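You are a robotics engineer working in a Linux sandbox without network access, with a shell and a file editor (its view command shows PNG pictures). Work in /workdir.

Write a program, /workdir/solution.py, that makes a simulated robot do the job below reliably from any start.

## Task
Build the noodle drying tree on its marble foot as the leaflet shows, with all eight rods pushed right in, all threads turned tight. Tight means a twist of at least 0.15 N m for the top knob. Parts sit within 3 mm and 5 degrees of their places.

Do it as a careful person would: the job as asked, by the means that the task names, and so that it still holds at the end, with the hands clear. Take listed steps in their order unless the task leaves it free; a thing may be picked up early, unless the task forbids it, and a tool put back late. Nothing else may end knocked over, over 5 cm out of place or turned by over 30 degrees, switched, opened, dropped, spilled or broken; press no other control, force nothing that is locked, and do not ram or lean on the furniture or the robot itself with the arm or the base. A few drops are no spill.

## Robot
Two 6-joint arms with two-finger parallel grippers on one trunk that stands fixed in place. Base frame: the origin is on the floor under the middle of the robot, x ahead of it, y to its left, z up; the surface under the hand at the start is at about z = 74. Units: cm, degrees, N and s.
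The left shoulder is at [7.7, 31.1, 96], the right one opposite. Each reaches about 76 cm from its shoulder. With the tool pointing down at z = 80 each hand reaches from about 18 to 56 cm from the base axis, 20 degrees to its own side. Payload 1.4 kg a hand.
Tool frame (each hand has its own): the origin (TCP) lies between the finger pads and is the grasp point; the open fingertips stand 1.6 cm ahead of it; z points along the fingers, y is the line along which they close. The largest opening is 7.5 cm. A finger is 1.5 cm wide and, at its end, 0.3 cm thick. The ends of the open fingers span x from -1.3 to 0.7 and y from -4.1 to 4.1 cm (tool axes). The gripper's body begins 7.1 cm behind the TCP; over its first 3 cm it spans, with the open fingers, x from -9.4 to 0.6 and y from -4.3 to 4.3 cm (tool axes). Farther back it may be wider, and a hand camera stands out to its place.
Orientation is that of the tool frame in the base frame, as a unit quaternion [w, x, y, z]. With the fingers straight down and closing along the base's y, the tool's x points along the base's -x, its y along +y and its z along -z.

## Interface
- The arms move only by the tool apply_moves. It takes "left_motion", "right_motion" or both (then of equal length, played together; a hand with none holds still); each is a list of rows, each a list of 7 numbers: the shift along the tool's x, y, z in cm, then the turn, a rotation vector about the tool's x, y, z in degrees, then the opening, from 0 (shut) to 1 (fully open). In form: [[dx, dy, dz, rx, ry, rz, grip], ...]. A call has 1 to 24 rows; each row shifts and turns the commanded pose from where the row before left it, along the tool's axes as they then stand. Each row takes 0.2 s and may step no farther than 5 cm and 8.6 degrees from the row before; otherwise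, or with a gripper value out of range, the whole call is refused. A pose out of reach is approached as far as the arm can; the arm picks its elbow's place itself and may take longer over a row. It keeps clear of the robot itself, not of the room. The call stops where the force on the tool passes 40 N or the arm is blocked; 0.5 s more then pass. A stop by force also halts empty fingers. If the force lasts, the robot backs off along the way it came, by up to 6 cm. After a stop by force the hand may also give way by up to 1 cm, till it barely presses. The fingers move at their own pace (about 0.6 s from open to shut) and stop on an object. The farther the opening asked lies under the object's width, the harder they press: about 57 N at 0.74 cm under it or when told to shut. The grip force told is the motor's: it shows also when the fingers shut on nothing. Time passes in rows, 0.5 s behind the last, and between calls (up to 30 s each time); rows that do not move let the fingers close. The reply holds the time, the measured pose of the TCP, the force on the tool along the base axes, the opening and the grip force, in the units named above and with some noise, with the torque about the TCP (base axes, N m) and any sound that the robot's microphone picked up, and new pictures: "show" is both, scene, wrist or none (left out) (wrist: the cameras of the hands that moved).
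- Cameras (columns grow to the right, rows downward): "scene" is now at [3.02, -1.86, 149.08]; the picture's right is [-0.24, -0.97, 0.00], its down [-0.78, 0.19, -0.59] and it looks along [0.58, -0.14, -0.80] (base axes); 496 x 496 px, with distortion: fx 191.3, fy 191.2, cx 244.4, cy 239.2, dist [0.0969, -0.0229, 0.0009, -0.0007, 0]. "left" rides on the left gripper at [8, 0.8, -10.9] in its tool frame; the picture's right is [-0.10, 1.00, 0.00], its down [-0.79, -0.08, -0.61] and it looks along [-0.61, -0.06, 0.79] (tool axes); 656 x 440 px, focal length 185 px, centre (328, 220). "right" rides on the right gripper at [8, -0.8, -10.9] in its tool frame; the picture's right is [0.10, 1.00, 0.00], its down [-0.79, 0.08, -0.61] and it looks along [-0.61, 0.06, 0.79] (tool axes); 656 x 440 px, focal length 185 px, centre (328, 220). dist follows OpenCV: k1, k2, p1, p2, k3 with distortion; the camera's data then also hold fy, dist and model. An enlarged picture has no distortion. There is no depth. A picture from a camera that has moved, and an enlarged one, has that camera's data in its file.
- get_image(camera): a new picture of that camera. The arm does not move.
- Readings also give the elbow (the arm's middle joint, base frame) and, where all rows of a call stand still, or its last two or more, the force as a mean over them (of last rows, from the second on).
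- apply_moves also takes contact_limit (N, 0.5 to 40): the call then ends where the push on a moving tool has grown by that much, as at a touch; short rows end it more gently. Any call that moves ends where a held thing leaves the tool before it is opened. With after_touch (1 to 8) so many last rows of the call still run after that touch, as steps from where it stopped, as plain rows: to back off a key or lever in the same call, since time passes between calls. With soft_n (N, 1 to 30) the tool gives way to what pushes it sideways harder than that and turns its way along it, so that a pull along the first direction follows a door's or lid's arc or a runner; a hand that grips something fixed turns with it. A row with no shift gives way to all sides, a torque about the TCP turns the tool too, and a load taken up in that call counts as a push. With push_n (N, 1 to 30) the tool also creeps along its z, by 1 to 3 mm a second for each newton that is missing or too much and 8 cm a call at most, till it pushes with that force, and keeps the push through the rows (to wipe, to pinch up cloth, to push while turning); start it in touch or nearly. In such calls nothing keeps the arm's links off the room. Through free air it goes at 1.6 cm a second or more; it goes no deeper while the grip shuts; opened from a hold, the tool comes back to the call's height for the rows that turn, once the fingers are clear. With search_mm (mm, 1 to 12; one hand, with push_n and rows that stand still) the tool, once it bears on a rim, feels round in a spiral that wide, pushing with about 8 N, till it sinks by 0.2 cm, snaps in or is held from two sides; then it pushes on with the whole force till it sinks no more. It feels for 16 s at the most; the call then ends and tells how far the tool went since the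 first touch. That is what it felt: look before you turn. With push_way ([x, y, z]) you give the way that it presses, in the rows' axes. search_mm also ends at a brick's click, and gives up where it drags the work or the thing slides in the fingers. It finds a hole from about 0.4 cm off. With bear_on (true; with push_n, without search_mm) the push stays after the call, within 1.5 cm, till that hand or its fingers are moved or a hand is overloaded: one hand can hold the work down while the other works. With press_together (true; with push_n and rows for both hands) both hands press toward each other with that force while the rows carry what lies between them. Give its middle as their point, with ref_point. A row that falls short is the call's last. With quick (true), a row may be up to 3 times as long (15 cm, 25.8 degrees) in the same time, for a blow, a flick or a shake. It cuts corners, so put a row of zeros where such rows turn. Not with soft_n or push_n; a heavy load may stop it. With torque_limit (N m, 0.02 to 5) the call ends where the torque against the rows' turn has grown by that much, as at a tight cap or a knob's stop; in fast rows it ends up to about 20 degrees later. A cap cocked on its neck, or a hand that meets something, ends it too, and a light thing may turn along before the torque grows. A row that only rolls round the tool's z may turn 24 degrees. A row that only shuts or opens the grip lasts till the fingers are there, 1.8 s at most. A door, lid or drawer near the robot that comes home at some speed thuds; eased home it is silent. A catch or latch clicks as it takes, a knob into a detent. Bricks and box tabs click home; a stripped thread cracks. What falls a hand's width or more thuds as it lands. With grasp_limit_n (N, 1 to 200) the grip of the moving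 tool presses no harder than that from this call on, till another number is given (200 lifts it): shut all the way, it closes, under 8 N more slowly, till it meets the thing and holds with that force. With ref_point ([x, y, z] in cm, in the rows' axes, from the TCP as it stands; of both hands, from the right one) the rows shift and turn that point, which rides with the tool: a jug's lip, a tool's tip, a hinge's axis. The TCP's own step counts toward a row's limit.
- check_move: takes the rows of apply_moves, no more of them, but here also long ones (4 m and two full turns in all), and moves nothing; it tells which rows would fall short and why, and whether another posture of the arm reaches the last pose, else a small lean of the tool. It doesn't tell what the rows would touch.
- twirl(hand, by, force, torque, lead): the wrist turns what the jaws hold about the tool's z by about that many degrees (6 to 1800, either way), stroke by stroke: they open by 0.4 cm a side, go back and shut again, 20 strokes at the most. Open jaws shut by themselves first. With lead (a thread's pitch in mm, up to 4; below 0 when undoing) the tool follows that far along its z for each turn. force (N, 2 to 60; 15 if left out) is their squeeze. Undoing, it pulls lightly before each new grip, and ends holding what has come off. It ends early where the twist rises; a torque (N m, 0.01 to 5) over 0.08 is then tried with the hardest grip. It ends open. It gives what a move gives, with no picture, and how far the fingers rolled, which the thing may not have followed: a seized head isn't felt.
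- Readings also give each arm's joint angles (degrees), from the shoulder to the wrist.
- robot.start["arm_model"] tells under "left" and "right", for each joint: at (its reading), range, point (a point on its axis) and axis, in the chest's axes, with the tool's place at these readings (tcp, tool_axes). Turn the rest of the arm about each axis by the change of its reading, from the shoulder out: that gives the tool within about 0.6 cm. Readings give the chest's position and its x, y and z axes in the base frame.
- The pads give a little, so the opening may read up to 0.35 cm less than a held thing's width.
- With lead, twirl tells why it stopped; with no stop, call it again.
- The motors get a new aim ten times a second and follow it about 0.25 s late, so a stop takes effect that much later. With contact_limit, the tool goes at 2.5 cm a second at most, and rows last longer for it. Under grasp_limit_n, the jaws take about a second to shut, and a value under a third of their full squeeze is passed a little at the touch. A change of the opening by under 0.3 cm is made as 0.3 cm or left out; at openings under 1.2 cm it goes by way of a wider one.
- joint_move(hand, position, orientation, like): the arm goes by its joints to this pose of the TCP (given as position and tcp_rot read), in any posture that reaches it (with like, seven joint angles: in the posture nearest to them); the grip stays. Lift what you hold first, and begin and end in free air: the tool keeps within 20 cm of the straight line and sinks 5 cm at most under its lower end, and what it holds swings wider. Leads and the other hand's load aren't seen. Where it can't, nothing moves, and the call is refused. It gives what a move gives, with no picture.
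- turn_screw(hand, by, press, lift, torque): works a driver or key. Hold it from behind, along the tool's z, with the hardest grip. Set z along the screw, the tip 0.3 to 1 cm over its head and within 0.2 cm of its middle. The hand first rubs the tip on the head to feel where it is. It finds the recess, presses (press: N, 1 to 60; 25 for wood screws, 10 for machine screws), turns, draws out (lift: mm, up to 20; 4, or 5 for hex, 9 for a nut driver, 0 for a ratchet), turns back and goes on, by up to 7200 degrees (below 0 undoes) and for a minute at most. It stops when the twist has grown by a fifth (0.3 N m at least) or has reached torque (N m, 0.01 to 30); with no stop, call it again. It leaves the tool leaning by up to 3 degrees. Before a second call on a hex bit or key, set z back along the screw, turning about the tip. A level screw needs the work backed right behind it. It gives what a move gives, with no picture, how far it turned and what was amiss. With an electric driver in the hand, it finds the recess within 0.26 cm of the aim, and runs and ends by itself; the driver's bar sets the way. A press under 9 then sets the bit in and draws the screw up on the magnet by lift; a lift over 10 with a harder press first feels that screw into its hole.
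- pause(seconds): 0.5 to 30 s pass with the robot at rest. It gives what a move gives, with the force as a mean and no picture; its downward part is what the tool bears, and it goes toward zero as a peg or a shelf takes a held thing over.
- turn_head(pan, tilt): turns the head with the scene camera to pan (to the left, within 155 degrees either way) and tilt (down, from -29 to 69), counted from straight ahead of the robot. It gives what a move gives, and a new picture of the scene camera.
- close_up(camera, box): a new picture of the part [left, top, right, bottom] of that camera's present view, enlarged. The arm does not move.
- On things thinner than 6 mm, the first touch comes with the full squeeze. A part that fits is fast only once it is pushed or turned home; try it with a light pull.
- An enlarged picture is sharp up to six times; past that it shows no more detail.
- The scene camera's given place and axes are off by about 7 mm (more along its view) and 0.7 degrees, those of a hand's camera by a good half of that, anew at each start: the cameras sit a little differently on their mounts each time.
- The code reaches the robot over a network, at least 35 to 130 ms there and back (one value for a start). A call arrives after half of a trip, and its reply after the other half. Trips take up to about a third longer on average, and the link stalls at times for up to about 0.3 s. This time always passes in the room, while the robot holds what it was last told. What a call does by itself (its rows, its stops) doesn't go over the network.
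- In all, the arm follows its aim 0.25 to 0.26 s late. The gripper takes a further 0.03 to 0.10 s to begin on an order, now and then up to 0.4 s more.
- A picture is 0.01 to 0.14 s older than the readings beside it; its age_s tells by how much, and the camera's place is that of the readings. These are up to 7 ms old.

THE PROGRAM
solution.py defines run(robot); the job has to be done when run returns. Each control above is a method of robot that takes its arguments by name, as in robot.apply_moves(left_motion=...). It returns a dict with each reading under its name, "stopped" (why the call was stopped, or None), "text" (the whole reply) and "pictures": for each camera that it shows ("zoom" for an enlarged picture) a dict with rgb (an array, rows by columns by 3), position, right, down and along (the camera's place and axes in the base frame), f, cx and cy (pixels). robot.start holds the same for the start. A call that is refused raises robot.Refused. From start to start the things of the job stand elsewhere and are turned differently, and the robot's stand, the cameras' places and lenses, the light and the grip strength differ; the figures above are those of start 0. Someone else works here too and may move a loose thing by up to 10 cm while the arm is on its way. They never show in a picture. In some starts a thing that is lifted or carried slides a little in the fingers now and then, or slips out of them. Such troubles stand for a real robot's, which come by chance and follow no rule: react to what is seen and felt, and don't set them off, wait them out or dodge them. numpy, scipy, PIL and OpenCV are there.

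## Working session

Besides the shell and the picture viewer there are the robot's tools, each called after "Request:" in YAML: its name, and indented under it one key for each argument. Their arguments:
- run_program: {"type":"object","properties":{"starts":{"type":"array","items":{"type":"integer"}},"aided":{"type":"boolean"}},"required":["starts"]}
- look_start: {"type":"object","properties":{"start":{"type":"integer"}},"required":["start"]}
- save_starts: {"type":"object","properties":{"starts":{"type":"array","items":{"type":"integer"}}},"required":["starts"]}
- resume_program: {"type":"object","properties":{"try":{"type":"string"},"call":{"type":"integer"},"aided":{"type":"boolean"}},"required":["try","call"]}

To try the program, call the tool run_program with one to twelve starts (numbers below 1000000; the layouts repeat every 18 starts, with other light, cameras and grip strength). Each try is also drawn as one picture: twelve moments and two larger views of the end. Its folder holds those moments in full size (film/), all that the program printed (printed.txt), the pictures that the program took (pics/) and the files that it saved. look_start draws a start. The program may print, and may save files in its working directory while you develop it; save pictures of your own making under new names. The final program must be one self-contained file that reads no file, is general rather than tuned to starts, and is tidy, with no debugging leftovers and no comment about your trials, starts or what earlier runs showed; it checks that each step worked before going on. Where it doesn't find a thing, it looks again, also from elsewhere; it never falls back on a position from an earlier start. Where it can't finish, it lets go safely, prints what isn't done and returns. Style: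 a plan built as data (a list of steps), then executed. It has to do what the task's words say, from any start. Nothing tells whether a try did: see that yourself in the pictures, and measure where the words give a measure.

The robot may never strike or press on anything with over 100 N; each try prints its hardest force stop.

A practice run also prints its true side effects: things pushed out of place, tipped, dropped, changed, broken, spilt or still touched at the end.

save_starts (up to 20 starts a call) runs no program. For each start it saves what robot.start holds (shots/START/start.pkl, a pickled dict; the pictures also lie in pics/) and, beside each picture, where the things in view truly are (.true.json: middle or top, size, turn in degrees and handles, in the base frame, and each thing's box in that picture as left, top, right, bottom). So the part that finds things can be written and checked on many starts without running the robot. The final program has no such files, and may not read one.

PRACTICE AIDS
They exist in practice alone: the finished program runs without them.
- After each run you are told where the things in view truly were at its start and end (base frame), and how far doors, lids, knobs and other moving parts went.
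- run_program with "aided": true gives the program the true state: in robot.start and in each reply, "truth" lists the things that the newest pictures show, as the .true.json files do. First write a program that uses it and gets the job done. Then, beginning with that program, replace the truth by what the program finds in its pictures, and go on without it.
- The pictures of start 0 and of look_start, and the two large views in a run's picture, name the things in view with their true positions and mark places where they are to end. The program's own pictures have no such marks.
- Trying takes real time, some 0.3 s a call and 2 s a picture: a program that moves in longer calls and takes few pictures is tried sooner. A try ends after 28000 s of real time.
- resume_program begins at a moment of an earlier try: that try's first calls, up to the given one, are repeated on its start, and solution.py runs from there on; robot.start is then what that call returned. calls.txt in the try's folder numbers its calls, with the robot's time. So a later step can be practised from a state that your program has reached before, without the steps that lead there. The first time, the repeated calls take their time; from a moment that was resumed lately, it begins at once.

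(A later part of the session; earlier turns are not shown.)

```bash
cd /workdir && cat src/g_arm.py src/h_cell.py
```

```text
# ---------------------------------------------------------------- moving an arm

BASE_PLAY = 0.1
STIFFNESS = np.array([80, 80, 80, 15, 10, 10.0])


class Trouble(Exception):
    """A step did not work out."""


class Arm:
    """One arm, moved by true tool poses."""

    def __init__(self, cell, hand):
        self.cell, self.hand, self.belief = cell, hand, cell.belief
        self.opening, self.play, self.swing = 1.0, 0.0, None
        self.held = self.grip = None

    def read(self, reply):
        w, *xyz = reply[self.hand + '_tcp_rot']
        self.raw = pose(reply[self.hand + '_position'], Rotation.from_quat([*xyz, w]).as_matrix())
        self.gap = reply[self.hand + '_finger_gap']
        self.force = np.array(reply[self.hand + '_wrist_force'], float)
        self.torque = np.array(reply[self.hand + '_ft_torque'], float)
        swing = -SIDE[self.hand] * joints_for(self.hand, self.raw)[0]
        if self.swing is None:
            self.command = self.raw
        else:
            self.play = float(np.clip(self.play - (swing - self.swing), -BASE_PLAY, BASE_PLAY))
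        self.swing = swing

    def with_play(self, T):
        base = pose(arm_base(self.hand))
        return base @ turn(Z, self.play) @ inv(base) @ T

    @property
    def tool(self):
        return self.belief.tool(self.hand, self.with_play(self.raw))

    @property
    def joints(self):
        return joints_for(self.hand, self.tool)

    def body(self, gap=None):
        load = (kind_of(self.held), self.grip) if self.held else None
        return Body(self.hand, self.gap if gap is None else gap, load)

    def spare(self, T):
        """Degrees that the motors have to spare with the tool truly at T."""
        return min(slack(self.hand, T) + 4, slack(self.hand, self.belief.reading(self.hand, T)))

    def aim_for(self, T, force=None, point=None, torque=(0, 0, 0)):
        """The command under which the tool rests at T while it exerts a force at a point."""
        q = joints_for(self.hand, self.belief.reading(self.hand, T))
        if force is not None:
            rates = jacobian(self.hand, joints_for(self.hand, T), T[:3, 3] if point is None else point)
            q = q + np.degrees(rates.T @ np.r_[force, torque] / STIFFNESS)
        return links(self.hand, q)[-1]

    def load(self, point=None):
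        """The force and torque that the tool exerts, told by how far the joints have given way."""
        q = joints_for(self.hand, self.raw)
        torques = STIFFNESS * np.radians(joints_for(self.hand, self.command) - q)
        rates = jacobian(self.hand, self.joints, self.tool[:3, 3] if point is None else point)
        return np.linalg.lstsq(rates.T, torques, rcond=None)[0]

    def rows(self, commands, step=3.5, degrees=8.0):
        """Rows that lead the command through these poses, on straight lines between them."""
        rows = []
        for goal in commands:
            d = offset(goal, self.command)
            count = int(max(norm(d[:3]) / step, norm(d[3:]) / degrees)) + 1
            marks = [nudged(self.command, d * k / count) for k in range(count + 1)]
            for a, b in zip(marks, marks[1:]):
                D = inv(a) @ b
                rows.append([*map(float, D[:3, 3]), *map(float, rotvec(D)), self.opening])
            self.command = goal
        return rows

    def drive(self, commands, step=3.5, degrees=8.0, **options):
        rows = self.rows(commands, step, degrees)
        for k in range(0, len(rows), 24):
            reply = self.cell.call('apply_moves', **{self.hand + '_motion': rows[k:k + 24]}, **options)
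            if reply['stopped'] or 'out of reach' in reply['text']:
                self.command = self.raw
                break
        return reply

    def still(self, count=1, **options):
        return self.drive([self.command] * count, **options)

    def move(self, *poses, **options):
        return self.drive([self.aim_for(T) for T in poses], **options)

    def move_by(self, d, **options):
        return self.move(pose(d) @ self.tool, **options)

    def settle(self, T, point=(0, 0, 0), within=0.1, tries=4):
        """Make up for the joints' friction until a point of the tool is where T puts it."""
        for _ in range(tries):
            d = offset(T @ pose(point), self.tool @ pose(point))
            if norm(d[:3]) < within and norm(d[3:]) < 0.7:
                break
            self.drive([self.aim_for(T) @ inv(self.aim_for(self.tool)) @ self.command], step=1.5)

    def set_gap(self, gap, **options):
        self.opening = float(np.clip(gap / OPEN, 0, 1))
        return self.still(**options)

    def travel(self, T, ignore=(), margin=2.5):
        """Go to T on a way that keeps clear of everything known."""
        body = self.body(max(self.gap, self.opening * OPEN))
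        way = route(body, self.joints, joints_for(self.hand, T), self.cell.obstacles(self, ignore), margin)
        if way is None:
            raise Trouble(f'no free way for the {self.hand} arm')
        poses = [self.tool]
        for a, b in zip(way, way[1:]):
            fine = [links(self.hand, q)[-1] for q in joint_steps(a, b, 1.0)]
            for this, following in zip(fine, fine[1:] + [None]):
                d = offset(following, poses[-1]) if following is not None else np.full(6, np.inf)
                if norm(d[:3]) > 3.3 or norm(d[3:]) > 7.8:
                    poses.append(this)
        reply = self.move(*poses[1:], step=4.5, degrees=8.5)
        if reply['stopped'] or norm(offset(T, self.tool)[:3]) > 2.5:
            raise Trouble(f'the {self.hand} arm was held up: {reply["stopped"]}')


def kind_of(name):
    return name.rstrip(' 0123456789')
# ---------------------------------------------------------------- the robot and its cameras

PICTURE = {'left': (656, 440), 'right': (656, 440)}
HAND_FOCUS = 185.3


class Cell:
    """The robot together with what it knows of the things around it."""

    def __init__(self, robot):
        self.robot, self.belief = robot, Belief()
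        self.arms = {hand: Arm(self, hand) for hand in SIDE}
        self.things, self.furniture = set(), np.zeros((0, 3))
        self.lenses = dict(robot.start['pictures'])
        for arm in self.arms.values():
            arm.read(robot.start)

    def call(self, control, **arguments):
        reply = getattr(self.robot, control)(**arguments)
        if 'left_position' in reply:
            for arm in self.arms.values():
                arm.read(reply)
        return reply

    def other(self, arm):
        return next(a for a in self.arms.values() if a is not arm)

    def place(self, name, T, information):
        self.things.add(name)
        self.belief.put(name, T, np.linalg.inv(information))

    def obstacles(self, arm, ignore=()):
        other = self.other(arm)
        points = [self.furniture, other.body().points(other.joints)]
        points += [apply(self.belief[name], part_points(kind_of(name)))
                   for name in sorted(self.things) if name not in ignore]
        return np.vstack(points)

    def screens(self, source, camera, skip):
        """What may hide a thing from a camera."""
        screens = [(SHAPES[kind_of(n)], self.belief[n], 0.1) for n in self.things if n not in skip]
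        for arm in self.arms.values():
            own = arm.hand == source
            tool = camera @ inv(self.belief.mounted(source)) if own else arm.tool
            screens.append((gripper_shape(round(arm.gap, 1)), tool, 0.12 if own else 0.5))
            if arm.held and arm.held not in skip:
                screens.append((SHAPES[kind_of(arm.held)], tool @ arm.grip, 0.12 if own else 0.4))
        return screens

    def camera(self, source):
        if source == 'scene':
            return self.belief.camera(source, stated_camera(self.lenses[source]))
        return self.arms[source].tool @ self.belief.mounted(source)

    def snap(self, source, points, margin=1.0):
        """An enlarged picture that takes in these points and a margin around them."""
        lens = self.lenses[source]
        view = View(lens, self.camera(source))
        pixels = view.project(points)
        if source == 'scene':
            k1, k2 = lens['dist'][:2]
            r2 = (((pixels - view.centre) / view.f) ** 2).sum(axis=1, keepdims=True)
            pixels = view.centre + (pixels - view.centre) * (1 + k1 * r2 + k2 * r2 ** 2)
        border = margin * view.f / np.linalg.norm(points - view.camera[:3, 3], axis=1).min()
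        low, high = np.maximum(pixels.min(axis=0) - border, 0), np.minimum(pixels.max(axis=0) + border, view.size)
        half = view.size * np.clip(((high - low) / view.size).max(), 1 / 6, 1) / 2
        middle = np.clip((low + high) / 2, half, view.size - half)
        box = [int(round(v)) for v in (*(middle - half), *(middle + half))]
        picture = self.call('close_up', camera=source, box=box)['pictures']['zoom']
        stated = stated_camera(picture)
        return Shot(source, picture, stated if source == 'scene' else self.arms[source].with_play(stated))

    def view(self, shot, skip=()):
        camera = self.belief.camera(shot.source, shot.stated)
        return View(shot.picture, camera, self.screens(shot.source, camera, skip))

    def measure(self, shot, name, least=0.4):
        """Fit a standing thing in a picture and, if it is there, take that in."""
        prior, doubt = self.belief[name], 2 * self.belief.doubt(shot.source, shot.stated, name)
        view = self.view(shot, [name])
        fit = locate([view], SHAPES[kind_of(name)], prior, doubt)
        self.note(view, name, fit, prior)
        if fit.support < least or fit.count < 12:
            return False
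        self.belief.saw(shot.source, shot.stated, name, unbiased(fit, prior, doubt))
        return True

    def look(self, source, name, margin=1.5):
        corners = apply(self.belief[name], SHAPES[kind_of(name)].corners())
        return self.measure(self.snap(source, corners, margin), name)

    def calibrate_hand(self, arm):
        """Find how a hand's camera sits on its mount from where the open fingers show."""
        tips = np.array([(0.6, y, z) for y in (-5.5, 5.5) for z in (-3.5, 1.6)])
        shot = self.snap(arm.hand, apply(arm.tool, tips))
        view, doubt = View(shot.picture, self.belief.mounted(arm.hand)), np.linalg.inv(spread(0.35, 0.3))
        fit = locate([view], gripper_shape(round(arm.gap, 1)), np.eye(4), doubt)
        if fit.support > 0.6:
            self.belief.saw_fingers(arm.hand, unbiased(fit, np.eye(4), doubt))
        return fit.support > 0.6

    def note(self, view, name, fit, prior):
        pass


@dataclass
class Shot:
    source: str
    picture: dict
    stated: np.ndarray
```

```bash
cd /workdir && cat dev/e_common.py dev/e_dbg.py dev/e3.py dev/load.py dev/mont.py dev/txt.py dev/t8.py; python3 layouts.py
```

```text
import pickle
class Rec:
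    def __init__(s,r): s.r=r; s.start=r.start; s.Refused=r.Refused; s.log=[('start',{},s.strip(r.start))]
    def strip(s,d):
        d=dict(d); d['pictures']={c:{k:v for k,v in p.items() if k!='rgb'} for c,p in d.get('pictures',{}).items()}; return d
    def __getattr__(s,n):
        def f(**kw):
            o=getattr(s.r,n)(**kw); s.log.append((n,kw,s.strip(o))); return o
        return f
    def save(s): pickle.dump(s.log,open('log.pkl','wb'))
import pickle,traceback,time
np.set_printoptions(precision=2,suppress=True,linewidth=200)
_n=[0]
def _note(self,view,name,fit,prior):
    _n[0]+=1
    im=view.rgb.copy()
    sh=SHAPES[kind_of(name)]
    for T,c in ((prior,(255,0,255)),(fit.pose,(0,255,255))):
        for u in view.project(apply(T,view.visible(sh,T)[0])):
            cv2.circle(im,tuple(np.round(u*16).astype(int).tolist()),12,c,-1,cv2.LINE_AA,4)
    cv2.putText(im,f'{_n[0]} {name} {fit.support:.2f} c{len(self.robot.log)-1}',(5,20),0,.6,(255,255,0),2)
    cv2.imwrite(f'fit_{_n[0]:03d}.jpg',im[...,::-1],[1,88])
    LOG(f'  fit{_n[0]} c{len(self.robot.log)-1} {name} sup {fit.support:.2f} n {fit.count} d',offset(fit.pose,prior))
Cell.note=_note
_log=open('dbg.txt','w')
def LOG(*a): print(*a,file=_log,flush=True)
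def extra(r): return [l for l in r['text'].split('\n') if not l.startswith(('left_','right_','time','chest','head','left joints','right joints'))]
def show(arm,tag,r=None):
    LOG(f'c{len(arm.cell.robot.log)-1}',tag,arm.hand,'p',arm.tool[:3,3],'F',arm.force,'gap',arm.gap,*( [r['stopped'],extra(r)] if r else []))
def run(robot):
    robot=Rec(robot)
    try: main(robot)
    except Exception: traceback.print_exc(file=_log);_log.flush()
    robot.save()
def main(robot):
    c=Cell(robot);R=c.arms['right'];L=c.arms['left'];B=c.belief
    c.place('foot',pose([48.9,-7.3,77.2],rot(Z*-95)),spread((1,1,.05),(.05,.05,2)))
    LOG(c.calibrate_hand(R));F=B['foot'][:3,3];be=heading(F-arm_base('right'))
    for d,pit,roll in (((-3,-2,14),20,0),((-2,0,10),25,50),((0,0,5),15,0)):
        R.travel(aimed(F+d,be,pit,roll));c.look('right','foot')
    # grip between hole and right edge
    Fo=B['foot'];ex=Fo[:3,1];ey=-Fo[:3,0];F=Fo[:3,3];LOG(ex,ey)
    T=aimed(F-ey*4.37,heading(ex),20);T=pose(F-ey*4.37+ex*.3-apply(T,(0,0,1.6))+Z*1.0)@T
    R.move(T);R.settle(T);T=shift(z=-2.1)@T;R.move(T);show(R,'in');R.set_gap(0);show(R,'grip');R.still(2)
    base=R.command;q0=joints_for('right',base);data=[]
    for j,amp in enumerate((2,2,2,6,6,6)):
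        for a in (1,2,1,0,-1,-2,-1,0):
            q=q0.copy();q[j]+=a*amp/2;R.drive([links('right',q)[-1]]*3)
            data.append((j,q,joints_for('right',R.raw),R.force,R.torque,R.load()))
    pickle.dump(data,open('stiff.pkl','wb'))
    show(R,'done');T=R.tool
    for f in (6,9,12,14,16,18,20,22,24):
        R.drive([R.aim_for(R.tool if 0 else pose(R.tool[:3,3],T),(-f,0,0),F)],step=1);show(R,f'pull {f}');LOG(R.load())
        if R.tool[0,3]<T[0,3]-1.5: break
    for k in range(8):
        G=pose(np.r_[R.tool[0,3]-1,T[1:3,3]],T);R.drive([R.aim_for(G,(-f,0,0),apply(G@inv(T),F))],step=1);show(R,f'pull {f}');LOG(R.load())
    R.move(R.tool);R.set_gap(7.5);R.move_by((0,0,6))
    robot.get_image(camera='right')
import glob,json,pickle,os
exec(open('/workdir/dev/head.py').read())
for _f in sorted(glob.glob('/workdir/src/*.py')):
    exec(compile(open(_f).read(),_f,'exec'))
from PIL import Image
np.set_printoptions(precision=3,suppress=True,linewidth=170)
def loadpic(path):
    d=json.load(open(path[:-4]+'.json')); d['rgb']=np.array(Image.open(path).convert('RGB')); return d
def rawcam(p):
    R=np.column_stack([p['right'],p['down'],p['along']]); u,_,v=np.linalg.svd(R); return pose(p['position'],u@v)
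def loadview(path):
    p=loadpic(path); return View(p,rawcam(p))
def draw(view,items,scale=1):
    im=cv2.resize(view.rgb,None,fx=scale,fy=scale,interpolation=cv2.INTER_CUBIC)
    for k,(shape,T) in enumerate(items):
        pts,_=view.visible(shape,T)
        for u in view.project(apply(T,pts)):
            cv2.circle(im,tuple(np.round(((u+.5)*scale-.5)*16).astype(int).tolist()),14,[(0,255,255),(255,0,255),(255,255,0),(0,255,0)][k%4],-1,cv2.LINE_AA,4)
    return im
def sheet(ims,out='/tmp/a.png',cols=3,scale=1,flip=False):
    ims=[cv2.resize(i[::-1,::-1] if flip else i,None,fx=scale,fy=scale,interpolation=cv2.INTER_AREA) for i in ims]
    h=max(i.shape[0] for i in ims);w=max(i.shape[1] for i in ims);cols=min(cols,len(ims))
    M=np.zeros((h*((len(ims)+cols-1)//cols),w*cols,3),np.uint8)
    for k,i in enumerate(ims): M[h*(k//cols):h*(k//cols)+i.shape[0],w*(k%cols):w*(k%cols)+i.shape[1]]=i
    Image.fromarray(M).save(out)
def loadrun(run):
    """list of (index,name,kw,reading,{cam:pic})"""
    log=pickle.load(open(f'{run}/log.pkl','rb'))
    files={}
    for f in sorted(glob.glob(f'{run}/pics/*.png')):
        files.setdefault(os.path.basename(f)[4:-4] if os.path.basename(f)[3]=='_' else os.path.basename(f)[5:-4],[]).append(f)
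    for k in files: files[k].sort(key=lambda f:int(os.path.basename(f).split('_')[0]))
    out=[];last=None
    for i,(n,kw,d) in enumerate(log):
        if 'right_position' in d: last=d
        pics={c:files[c].pop(0) for c in d['pictures']}
        out.append((i,n,kw,last,pics))
    return out
def dimfit(make,dims,free,obs,iters=3,reach=3,verbose=True):
    """obs: list of [views,T]; fits dims[free] and every T"""
    dims=dict(dims)
    for it in range(iters):
        sh=make(**dims); data=[]
        for o in obs:
            o[1]=refine(o[0],sh,o[1],o[1],spread(1,5),(reach,2,1.2)).pose
            for v in o[0]:
                pts,tg=v.visible(sh,o[1]); px,nr=v.trace(o[1],pts,tg)
                if len(pts)==0: continue
                g,w=nearest_edges(v,px,nr,reach); data.append((o,v,px+nr*g[:,None],nr,w,pts))
        def res(sh):
            r=[]
            for o,v,m,nr,w,p0 in data:
                pts,tg=sh.outline(apply(inv(o[1]),v.camera[:3,3])); px,n2=v.trace(o[1],pts,tg)
                D=np.linalg.norm(p0[:,None]-pts[None],axis=2)+3*(1-np.abs(nr@n2.T)); j=D.argmin(1)
                r.append(((m-px[j])*n2[j]).sum(1)*np.sign((nr*n2[j]).sum(1)))
            return np.concatenate(r)
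        r0=res(sh); Jd=np.array([(r0-res(make(**{**dims,k:dims[k]+.01})))/.01 for k in free]).T
        Jd[np.abs(Jd)>400]=0
        Jp=np.zeros((len(r0),6*len(obs)));a=0
        for o,v,m,nr,w,p0 in data:
            k=[x is o for x in obs].index(True); Jp[a:a+len(w),6*k:6*k+6]=v.rates(o[1],p0,nr); a+=len(w)
        J=np.hstack([Jd,Jp]);w=np.concatenate([d[4] for d in data]);x=np.zeros(J.shape[1])
        for _ in range(10):
            t=w/(1+((r0-J@x)/(reach*.4))**2)**2; H=J.T@(J*t[:,None])+np.eye(len(x))*1e-1; x=np.linalg.solve(H,J.T@(t*r0))
        for i,k in enumerate(free): dims[k]+=x[i]
        for k,o in enumerate(obs): o[1]=nudged(o[1],x[len(free)+6*k:][:6])
        sd=np.sqrt(np.diag(np.linalg.inv(H)))
        if verbose and it==iters-1: print({k:(round(float(dims[k]),3),round(float(sd[i]),3)) for i,k in enumerate(free)},'rms',np.sqrt((t*(r0-J@x)**2).sum()/t.sum()).round(2))
    return dims
import sys
from PIL import Image, ImageDraw
def mont(files,out,cols=2,rot=0,scale=1):
    ims=[Image.open(f).convert('RGB').rotate(rot,expand=True) for f in files]
    ims=[i.resize((int(i.width*scale),int(i.height*scale)),Image.LANCZOS) for i in ims]
    w=max(i.width for i in ims);h=max(i.height for i in ims)
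    M=Image.new('RGB',(w*cols,h*((len(ims)+cols-1)//cols)))
    for k,i in enumerate(ims):
        ImageDraw.Draw(i).text((3,3),files[k].split('/')[-1],fill=(255,0,255))
        M.paste(i,(w*(k%cols),h*(k//cols)))
    M.save(out)
if __name__=='__main__':
    a=sys.argv
    mont(a[5:],a[1],int(a[2]),int(a[3]),float(a[4]))
import sys,pickle,glob
run=sys.argv[1] if not sys.argv[1].isdigit() else glob.glob(f'runs/{int(sys.argv[1]):03d}_*')[0]
log=pickle.load(open(run+'/log.pkl','rb'))
for i in range(int(sys.argv[2]),int(sys.argv[3])+1):
    n,kw,d=log[i]
    print(i,n,{k:(len(v),[round(x,2) for x in v[0]]) if 'motion' in k else v for k,v in kw.items()},d.get('time'),d['stopped'])
    h=sys.argv[4] if len(sys.argv)>4 else 'right'
    print('   ',d.get(h+'_joint angles'),[l for l in d['text'].split('\n') if not l.startswith(('left_','right_','time','chest','head','left joints','right joints'))])
exec(open('/workdir/dev/load.py').read())
P='runs/005_start0/pics/';ims=[]
def octagon(c): return np.array([(3,c-3),(3,3-c),(3-c,3),(c-3,3),(-3,3-c),(-3,c-3),(c-3,-3),(3-c,-3)])
def hub(deg,hole=1.7,c=1.2,r=.53,zc=0):
    s=Shape().prism(octagon(c),-1.3,1.3).prism(square(hole,degrees=deg),-1.3,1.3,hollow=True).walls(octagon(c),square(hole,degrees=deg),-1.3,1.3)
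    for k in range(4): s.ring(frame(level(90*k)*3+Z*zc,level(90*k)),r,[(0,1),(0,-1)])
    return s
def spacer(hole=1.7,w=2.6): return Shape(.1).prism(square(w),-1.7,1.7).prism(square(hole),-1.7,1.7,hollow=True).walls(square(w),square(hole),-1.7,1.7)
def knob(r0=1.4,r1=1.4,z1=1.4,r2=1.7,z2=2.3,r3=.9,z3=3.4,r1b=1.6,z1b=1.5):
    return Shape(.08).lathe([(r0,0),(r1,z1),(r1b,z1b),(r2,z2),(r3,z3)],rims=(0,2,3,4))
def post(L=15,w=1.6,L2=23.6,ch=.25,rs=.4,L3=24.9):
    s=Shape(.1).prism(square(2.4),0,L).solid(square(2.4),0,L).prism(square(w),L,L2,(False,True)).solid(square(w),L,L2)
    s.prism(square(w-2*ch),L2+ch-.01,L2+ch,(False,True)); s.lathe([(rs,L2+ch),(rs,L3)],rims=(1,))
    return s
def stick(L=11.5,ch=.1,L2=14):
    return Shape(.1).prism(square(1),ch,L).solid(square(1),ch,L).prism(square(1),L,L2,(False,True)).solid(square(1),L,L2).prism(square(1-2*ch),0,.01,(True,False))
def go(make,dims,free,obs,reach=6):
    obs=[[[loadview(P+f+'.png') for f in fs],nudged(T,np.array(dd))] for fs,T,dd in obs]
    for o in obs:
        sh=make(**dims);rng=np.random.default_rng(0)
        o[1]=max((refine(o[0],sh,nudged(o[1],rng.normal(0,1,6)*[.3,.3,.3,1,1,1]),o[1],spread(1,3),(20,12,8,5,3,2)) for _ in range(12)),key=lambda f:f.support).pose
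    dims=dimfit(make,dims,free,obs,3,reach,False);dims=dimfit(make,dims,free,obs,3,2.5)
    for o in obs:
        for v in o[0]:
            if v.f>200: ims.append(draw(v,[(make(**dims),o[1])]))
dd=[0,-.2,.9,-1,0,2.7]
go(hub,dict(deg=0,hole=1.7,c=1.2,r=.53,zc=0),['hole','c','r','zc'],[(['011_zoom'],pose([36,-29,76.3],rot(Z*134)),dd)])
go(hub,dict(deg=45,hole=1.7,c=1.2,r=.53,zc=0),['hole','c','r','zc'],[(['014_zoom'],pose([31.3,-39.2,76.3],rot(Z*-179)),dd)])
go(spacer,dict(hole=1.7,w=2.6),['hole','w'],[([f],pose([34.2,-48.2,76.7],rot(Z*-55)),dd) for f in ('015_zoom','018_zoom')])
d=dict(r0=1.3,r1=1.3,z1=1.4,r2=1.7,z2=2.5,r3=.9,z3=3.4,r1b=1.5,z1b=1.5)
go(knob,d,['r0','r1','z1','z2','r3','r1b','z1b'],[([f],pose([48.1,-45.8,75]),dd) for f in ('023_zoom','028_zoom')],8)
T=frame([53.1,-34.9,76.2],level(-95),Z)@shift(z=-12.45)
d=dict(L=15,w=1.6,L2=23.6,ch=.25,rs=.4,L3=24.9)
go(post,d,['L','w','L2','ch','rs'],[(['025_right','026_zoom','027_zoom','028_zoom'],T,dd)],12)
d=dict(L=11.5,ch=.1)
go(stick,d,['L','ch'],[(['026_zoom','027_zoom'],frame([47.6,-33.6,76.3],level(-95),Z)@shift(z=-7),dd)],10)
sheet(ims,cols=3,flip=True,scale=.85)
-- 0 [26.25, 45.79, 100.37] [30.0, -14.47, 96.71] [-13.7, 53.6] [0.0, 0.01, 95.99]
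    dark hub [36.0, -29.0, 76.3] [6.0, 6.0, 2.6] 134.0 0
    hub spacer [34.2, -48.2, 76.7] [2.6, 2.6, 3.4] -55.0 0
    lifting stick [47.6, -33.6, 76.3] [1.0, 1.0, 14.0] 142.0 90
    marble foot [48.9, -7.3, 75.6] [15.0, 15.0, 3.2] -95.0 0
    noodle post [53.1, -34.9, 76.2] [2.4, 2.4, 24.9] -95.0 90
    post board [43.1, -35.1, 74.9] [29.0, 26.0, 1.8] -91.0 0
    red hub [31.3, -39.2, 76.3] [6.0, 6.0, 2.6] -179.0 0
    top knob [48.1, -45.8, 76.7] [3.4, 3.4, 3.4] -169.0 0
    rods 8 [32.1, 20.7, 76.3] [55.8, 18.7, 76.3] -5.0 [1.0, 1.0, 14.0]
-- 1 [32.08, 9.57, 96.85] [34.85, -18.84, 96.76] [-18.2, 62.7] [0.0, 0.03, 95.98]
    dark hub [28.6, -29.0, 76.3] [6.0, 6.0, 2.6] 10.0 0
    hub spacer [36.4, -30.9, 76.7] [2.6, 2.6, 3.4] -139.0 0
    lifting stick [43.5, -38.5, 76.3] [1.0, 1.0, 14.0] -148.0 90
    marble foot [45.5, -11.1, 75.6] [15.0, 15.0, 3.2] -122.0 0
    noodle post [49.0, -39.7, 76.2] [2.4, 2.4, 24.9] -97.0 90
    red hub [34.1, -50.5, 76.3] [6.0, 6.0, 2.6] -39.0 0
    rod board [39.6, 13.6, 75.1] [19.0, 28.0, 2.2] -96.0 0
    top knob [40.5, -64.3, 75.6] [3.4, 3.4, 3.4] 138.0 78
    rods 8 [27.8, 14.9, 76.3] [51.4, 12.3, 76.3] -6.0 [1.0, 1.0, 14.0]
-- 2 [33.72, 20.61, 96.85] [26.97, -3.64, 99.6] [-3.1, 60.7] [-0.0, 0.0, 96.01]
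    dark hub [25.6, -14.3, 76.3] [6.0, 6.0, 2.6] 43.0 0
    hub spacer [41.7, -39.3, 76.7] [2.6, 2.6, 3.4] -21.0 0
    lifting stick [40.5, -23.9, 76.3] [1.0, 1.0, 14.0] -134.0 90
    marble foot [40.8, 4.9, 75.6] [15.0, 15.0, 3.2] -51.0 0
    noodle post [46.1, -24.4, 76.2] [2.4, 2.4, 24.9] -93.0 90
    red hub [34.1, -23.2, 76.3] [6.0, 6.0, 2.6] 13.0 0
    rod board [34.9, 28.6, 75.1] [19.0, 28.0, 2.2] -91.0 0
    top knob [32.2, -37.8, 76.7] [3.4, 3.4, 3.4] -110.0 0
    rods 8 [23.1, 28.8, 76.3] [46.8, 28.4, 76.3] -1.0 [1.0, 1.0, 14.0]
-- 3 [27.21, 44.7, 96.7] [30.26, -14.08, 96.76] [-21.9, 66.1] [-0.0, 0.0, 96.0]
    dark hub [23.0, -29.0, 76.3] [6.0, 6.0, 2.6] -11.0 0
    hub spacer [33.8, -42.4, 76.7] [2.6, 2.6, 3.4] 158.0 0
    lifting stick [37.5, -38.0, 76.3] [1.0, 1.0, 14.0] -87.0 90
    marble foot [39.5, -8.5, 75.6] [15.0, 15.0, 3.2] -67.0 0
    noodle post [43.1, -38.3, 76.2] [2.4, 2.4, 24.9] -82.0 90
    post board [33.2, -40.1, 74.9] [29.0, 26.0, 1.8] -82.0 0
    red hub [23.5, -40.7, 76.3] [6.0, 6.0, 2.6] -51.0 0
    top knob [27.7, -54.5, 76.7] [3.4, 3.4, 3.4] 46.0 0
    rods 8 [23.1, 13.6, 76.3] [46.9, 14.8, 76.3] 3.0 [1.0, 1.0, 14.0]
-- 4 [26.89, 28.91, 99.75] [30.54, -38.06, 96.37] [-1.3, 68.8] [-0.01, 0.01, 95.99]
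    dark hub [34.6, -13.1, 76.3] [6.0, 6.0, 2.6] 167.0 0
    hub spacer [23.7, -18.4, 75.3] [2.6, 2.6, 3.4] 109.0 90
    lifting stick [45.1, -24.2, 76.3] [1.0, 1.0, 14.0] -108.0 90
    marble foot [45.1, 5.8, 75.6] [15.0, 15.0, 3.2] 116.0 0
    noodle post [50.6, -25.1, 76.2] [2.4, 2.4, 24.9] -91.0 90
    post board [40.6, -25.9, 74.9] [29.0, 26.0, 1.8] -87.0 0
    red hub [28.3, -26.9, 76.3] [6.0, 6.0, 2.6] 49.0 0
    top knob [41.5, -42.1, 75.6] [3.4, 3.4, 3.4] 21.0 79
    rods 8 [26.2, 34.7, 76.3] [49.4, 29.5, 76.3] -13.0 [1.0, 1.0, 14.0]
-- 5 [28.52, 31.74, 96.82] [26.98, -0.04, 96.81] [7.9, 66.1] [0.01, -0.01, 96.01]
    dark hub [24.8, -4.7, 76.1] [6.0, 6.0, 2.6] 169.0 16
    hub spacer [20.9, -30.3, 76.7] [2.6, 2.6, 3.4] -95.0 0
    lifting stick [38.2, -19.2, 76.3] [1.0, 1.0, 14.0] -82.0 90
    marble foot [38.8, 11.3, 75.6] [15.0, 15.0, 3.2] -78.0 0
    noodle post [43.6, -20.7, 76.2] [2.4, 2.4, 24.9] -92.0 90
    red hub [22.3, -15.4, 76.3] [6.0, 6.0, 2.6] 155.0 0
    rod board [33.2, 35.3, 75.1] [19.0, 28.0, 2.2] -80.0 0
    top knob [26.6, -31.6, 76.7] [3.4, 3.4, 3.4] 177.0 0
    rods 8 [21.5, 33.1, 76.3] [44.9, 37.4, 76.3] 10.0 [1.0, 1.0, 14.0]
-- 6 [32.96, 21.72, 96.83] [28.48, -43.57, 97.2] [-5.8, 62.8] [0.0, 0.01, 95.98]
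    dark hub [36.8, -16.0, 76.3] [6.0, 6.0, 2.6] 28.0 0
    hub spacer [50.3, -40.0, 76.7] [2.6, 2.6, 3.4] -116.0 0
    lifting stick [50.1, -27.5, 76.3] [1.0, 1.0, 14.0] -73.0 90
    marble foot [47.5, -0.2, 75.6] [15.0, 15.0, 3.2] -88.0 0
    noodle post [55.7, -28.2, 76.2] [2.4, 2.4, 24.9] -84.0 90
    red hub [36.0, -36.5, 76.3] [6.0, 6.0, 2.6] 83.0 0
    rod board [44.6, 26.0, 75.1] [19.0, 28.0, 2.2] -83.0 0
    top knob [35.1, -44.4, 76.7] [3.4, 3.4, 3.4] -172.0 0
    rods 8 [32.8, 24.6, 76.3] [56.5, 27.4, 76.3] 7.0 [1.0, 1.0, 14.0]
-- 7 [30.9, 12.66, 99.11] [30.45, -13.49, 100.8] [-10.9, 65.5] [0.01, -0.0, 96.0]
    dark hub [31.4, -24.9, 76.3] [6.0, 6.0, 2.6] -90.0 0
    hub spacer [24.0, -30.4, 76.7] [2.6, 2.6, 3.4] -161.0 0
    lifting stick [39.4, -33.4, 76.3] [1.0, 1.0, 14.0] -110.0 90
    marble foot [37.8, -8.5, 75.6] [15.0, 15.0, 3.2] -68.0 0
    noodle post [44.9, -34.6, 76.2] [2.4, 2.4, 24.9] -95.0 90
    red hub [20.9, -20.6, 76.1] [6.0, 6.0, 2.6] -60.0 14
    rod board [35.1, 18.7, 75.1] [19.0, 28.0, 2.2] -89.0 0
    top knob [31.3, -38.5, 76.7] [3.4, 3.4, 3.4] -118.0 0
    rods 8 [23.2, 18.5, 76.3] [47.0, 18.9, 76.3] 1.0 [1.0, 1.0, 14.0]
-- 8 [34.23, 19.78, 96.77] [32.08, -9.15, 96.72] [-9.7, 60.2] [0.0, -0.02, 96.02]
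    dark hub [33.4, -24.6, 76.3] [6.0, 6.0, 2.6] 96.0 0
    hub spacer [29.3, -33.9, 75.3] [2.6, 2.6, 3.4] 4.0 90
    lifting stick [49.5, -35.9, 76.3] [1.0, 1.0, 14.0] -134.0 90
    marble foot [48.2, -3.2, 75.6] [15.0, 15.0, 3.2] -78.0 0
    noodle post [54.8, -37.8, 76.2] [2.4, 2.4, 24.9] -99.0 90
    red hub [30.3, -41.5, 76.1] [6.0, 6.0, 2.6] -51.0 15
    rod board [43.8, 23.8, 75.1] [19.0, 28.0, 2.2] -77.0 0
    top knob [47.7, -48.9, 76.7] [3.4, 3.4, 3.4] 152.0 0
    rods 8 [32.2, 21.1, 76.3] [55.4, 26.5, 76.3] 13.0 [1.0, 1.0, 14.0]
-- 9 [27.24, 44.77, 99.29] [29.98, -14.05, 100.46] [-18.3, 61.5] [0.01, 0.0, 95.99]
    dark hub [38.4, -27.5, 76.3] [6.0, 6.0, 2.6] 159.0 0
    hub spacer [27.6, -55.7, 75.3] [2.6, 2.6, 3.4] 100.0 90
    lifting stick [48.5, -38.5, 76.3] [1.0, 1.0, 14.0] -163.0 90
    marble foot [48.0, -9.5, 75.6] [15.0, 15.0, 3.2] -94.0 0
    noodle post [54.0, -39.7, 76.2] [2.4, 2.4, 24.9] -106.0 90
    post board [44.0, -40.0, 74.9] [29.0, 26.0, 1.8] -90.0 0
    red hub [42.2, -42.7, 76.3] [6.0, 6.0, 2.6] 96.0 0
    top knob [46.4, -53.7, 76.7] [3.4, 3.4, 3.4] -178.0 0
    rods 8 [32.2, 18.0, 76.3] [55.9, 19.0, 76.3] 3.0 [1.0, 1.0, 14.0]
-- 10 [31.01, 12.23, 99.98] [26.51, -7.52, 101.61] [-12.6, 65.7] [-0.01, 0.0, 96.01]
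    dark hub [30.7, -29.9, 76.3] [6.0, 6.0, 2.6] -144.0 0
    hub spacer [21.4, -25.3, 76.3] [2.6, 2.6, 3.4] -129.0 26
    lifting stick [39.8, -37.5, 76.3] [1.0, 1.0, 14.0] -159.0 90
    marble foot [30.1, -7.5, 75.6] [15.0, 15.0, 3.2] -12.0 0
    noodle post [45.3, -38.7, 76.2] [2.4, 2.4, 24.9] -104.0 90
    red hub [29.3, -40.9, 76.3] [6.0, 6.0, 2.6] 104.0 0
    rod board [33.6, 16.3, 75.1] [19.0, 28.0, 2.2] -86.0 0
    top knob [39.2, -48.0, 76.7] [3.4, 3.4, 3.4] -98.0 0
    rods 8 [21.7, 15.5, 76.3] [45.5, 17.0, 76.3] 4.0 [1.0, 1.0, 14.0]
-- 11 [27.04, 44.79, 96.66] [33.47, -20.39, 96.74] [-16.6, 63.2] [0.02, 0.0, 96.0]
    dark hub [38.6, -53.9, 76.2] [6.0, 6.0, 2.6] -153.0 16
    hub spacer [33.3, -44.0, 76.7] [2.6, 2.6, 3.4] -60.0 0
    lifting stick [47.5, -37.2, 76.3] [1.0, 1.0, 14.0] 145.0 90
    marble foot [48.0, -9.6, 75.6] [15.0, 15.0, 3.2] -120.0 0
    noodle post [53.0, -38.3, 76.2] [2.4, 2.4, 24.9] -112.0 90
    post board [43.1, -38.8, 74.9] [29.0, 26.0, 1.8] -89.0 0
    red hub [41.7, -39.0, 76.3] [6.0, 6.0, 2.6] 74.0 0
    top knob [47.6, -49.3, 76.7] [3.4, 3.4, 3.4] -59.0 0
    rods 8 [31.6, 18.8, 76.3] [54.6, 12.8, 76.3] -15.0 [1.0, 1.0, 14.0]
-- 12 [24.15, 48.7, 96.86] [28.13, -43.87, 96.69] [-10.9, 56.7] [0.01, -0.01, 96.02]
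    dark hub [34.7, -19.3, 76.3] [6.0, 6.0, 2.6] -84.0 0
    hub spacer [48.1, -39.2, 76.7] [2.6, 2.6, 3.4] -132.0 0
    lifting stick [48.5, -28.5, 76.3] [1.0, 1.0, 14.0] -130.0 90
    marble foot [44.6, -1.2, 75.6] [15.0, 15.0, 3.2] -68.0 0
    noodle post [54.0, -29.7, 76.2] [2.4, 2.4, 24.9] -103.0 90
    post board [44.0, -30.0, 74.9] [29.0, 26.0, 1.8] -90.0 0
    red hub [46.5, -16.8, 76.3] [6.0, 6.0, 2.6] -7.0 0
    top knob [37.6, -53.5, 75.6] [3.4, 3.4, 3.4] -177.0 79
    rods 8 [31.9, 23.0, 76.3] [55.4, 26.9, 76.3] 9.0 [1.0, 1.0, 14.0]
-- 13 [28.94, 26.73, 96.89] [27.25, -1.51, 96.97] [1.1, 67.5] [-0.01, 0.0, 96.01]
    dark hub [25.8, -14.5, 76.3] [6.0, 6.0, 2.6] 157.0 0
    hub spacer [30.0, -24.3, 76.7] [2.6, 2.6, 3.4] 175.0 0
    lifting stick [38.2, -26.8, 76.3] [1.0, 1.0, 14.0] -117.0 90
    marble foot [37.5, 1.6, 75.6] [15.0, 15.0, 3.2] -31.0 0
    noodle post [43.7, -27.7, 76.2] [2.4, 2.4, 24.9] -93.0 90
    red hub [20.0, -28.7, 76.1] [6.0, 6.0, 2.6] 171.0 16
    rod board [34.8, 29.8, 75.1] [19.0, 28.0, 2.2] -99.0 0
    top knob [37.8, -39.4, 76.7] [3.4, 3.4, 3.4] -142.0 0
    rods 8 [23.1, 31.6, 76.3] [46.6, 27.9, 76.3] -9.0 [1.0, 1.0, 14.0]
-- 14 [34.16, 19.65, 96.77] [28.29, -43.14, 96.61] [-1.3, 61.2] [-0.0, 0.02, 96.01]
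    dark hub [42.1, -24.5, 76.3] [6.0, 6.0, 2.6] -120.0 0
    hub spacer [34.1, -38.1, 76.7] [2.6, 2.6, 3.4] -30.0 0
    lifting stick [49.1, -27.8, 76.3] [1.0, 1.0, 14.0] -168.0 90
    marble foot [49.1, 1.5, 75.6] [15.0, 15.0, 3.2] -72.0 0
    noodle post [54.6, -28.8, 76.2] [2.4, 2.4, 24.9] -100.0 90
    red hub [30.5, -25.0, 76.1] [6.0, 6.0, 2.6] 152.0 14
    rod board [43.6, 25.5, 75.1] [19.0, 28.0, 2.2] -106.0 0
    top knob [50.4, -43.6, 76.7] [3.4, 3.4, 3.4] -74.0 0
    rods 8 [32.1, 28.7, 76.3] [55.0, 22.3, 76.3] -16.0 [1.0, 1.0, 14.0]
-- 15 [33.37, 20.53, 96.77] [25.62, -9.58, 101.0] [-9.4, 63.1] [0.02, 0.0, 96.0]
    dark hub [32.0, -16.0, 76.3] [6.0, 6.0, 2.6] -105.0 0
    hub spacer [43.3, -46.5, 75.3] [2.6, 2.6, 3.4] 70.0 90
    lifting stick [44.7, -27.9, 76.3] [1.0, 1.0, 14.0] -80.0 90
    marble foot [44.8, -1.3, 75.6] [15.0, 15.0, 3.2] -84.0 0
    noodle post [50.2, -28.7, 76.2] [2.4, 2.4, 24.9] -86.0 90
    red hub [27.2, -34.7, 76.2] [6.0, 6.0, 2.6] 21.0 17
    rod board [39.5, 24.2, 75.1] [19.0, 28.0, 2.2] -87.0 0
    top knob [30.6, -42.2, 76.7] [3.4, 3.4, 3.4] -76.0 0
    rods 8 [27.6, 23.6, 76.3] [51.4, 24.8, 76.3] 3.0 [1.0, 1.0, 14.0]
-- 16 [32.83, 22.0, 96.76] [31.11, -11.93, 99.12] [-14.1, 65.4] [-0.02, 0.02, 96.0]
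    dark hub [27.1, -29.7, 76.3] [6.0, 6.0, 2.6] 4.0 0
    hub spacer [17.9, -24.0, 75.3] [2.6, 2.6, 3.4] -17.0 90
    lifting stick [37.5, -36.1, 76.3] [1.0, 1.0, 14.0] -107.0 90
    marble foot [38.5, -8.1, 75.6] [15.0, 15.0, 3.2] -73.0 0
    noodle post [42.9, -37.6, 76.2] [2.4, 2.4, 24.9] -96.0 90
    red hub [20.2, -37.9, 76.3] [6.0, 6.0, 2.6] -18.0 0
    rod board [35.3, 19.7, 75.1] [19.0, 28.0, 2.2] -91.0 0
    top knob [28.2, -38.0, 76.7] [3.4, 3.4, 3.4] 146.0 0
    rods 8 [23.4, 19.9, 76.3] [47.2, 19.5, 76.3] -1.0 [1.0, 1.0, 14.0]
-- 17 [32.1, 8.97, 96.86] [29.74, -15.26, 96.77] [-19.6, 64.2] [0.01, 0.0, 96.01]
    dark hub [34.5, -29.4, 76.3] [6.0, 6.0, 2.6] 13.0 0
    hub spacer [33.2, -49.7, 76.7] [2.6, 2.6, 3.4] 65.0 0
    lifting stick [43.1, -38.9, 76.3] [1.0, 1.0, 14.0] -139.0 90
    marble foot [45.3, -10.0, 75.6] [15.0, 15.0, 3.2] -98.0 0
    noodle post [48.7, -39.6, 76.2] [2.4, 2.4, 24.9] -94.0 90
    red hub [24.7, -41.2, 76.1] [6.0, 6.0, 2.6] -101.0 14
    rod board [37.9, 14.6, 75.1] [19.0, 28.0, 2.2] -90.0 0
    top knob [43.5, -51.0, 76.7] [3.4, 3.4, 3.4] 154.0 0
    rods 8 [26.0, 14.6, 76.3] [49.8, 14.6, 76.3] 0.0 [1.0, 1.0, 14.0]
```

View /workdir/start0/pics/000_scene.png

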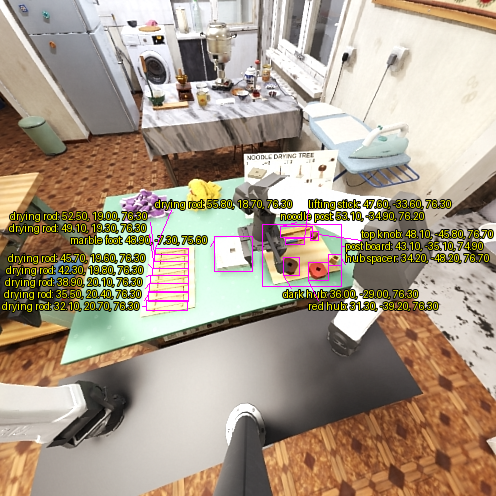

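```bash
cd /workdir && ls runs/00[345]*/pics | head -100; python3 dev/mont.py /tmp/a.png 3 180 0.8 runs/005_start0/pics/0{11,14,18,23,26,27,28}_zoom.png runs/005_start0/pics/025_right.png
```

```text
runs/003_start0/pics:
000_left.json
000_left.png
000_right.json
000_right.png
000_scene.json
000_scene.png
001_right.json
001_right.png
001_scene.json
001_scene.png
002_scene.json
002_scene.png
003_zoom.json
003_zoom.png
004_zoom.json
004_zoom.png

runs/004_start0/pics:
000_left.json
000_left.png
000_right.json
000_right.png
000_scene.json
000_scene.png
002_right.json
002_right.png
004_right.json
004_right.png
005_zoom.json
005_zoom.png
006_zoom.json
006_zoom.png
007_zoom.json
007_zoom.png
008_zoom.json
008_zoom.png
011_scene.json
011_scene.png
012_zoom.json
012_zoom.png
013_zoom.json
013_zoom.png
014_zoom.json
014_zoom.png
015_zoom.json
015_zoom.png

runs/005_start0/pics:
000_left.json
000_left.png
000_right.json
000_right.png
000_scene.json
000_scene.png
002_right.json
002_right.png
003_zoom.json
003_zoom.png
004_zoom.json
004_zoom.png
006_right.json
006_right.png
007_zoom.json
007_zoom.png
010_right.json
010_right.png
011_zoom.json
011_zoom.png
013_right.json
013_right.png
014_zoom.json
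014_zoom.png
015_zoom.json
015_zoom.png
017_right.json
017_right.png
018_zoom.json
018_zoom.png
019_zoom.json
019_zoom.png
022_right.json
022_right.png
023_zoom.json
023_zoom.png
025_right.json
025_right.png
026_zoom.json
026_zoom.png
027_zoom.json
027_zoom.png
028_zoom.json
028_zoom.png
031_left.json
031_left.png
032_zoom.json
032_zoom.png
033_zoom.json
033_zoom.png
```

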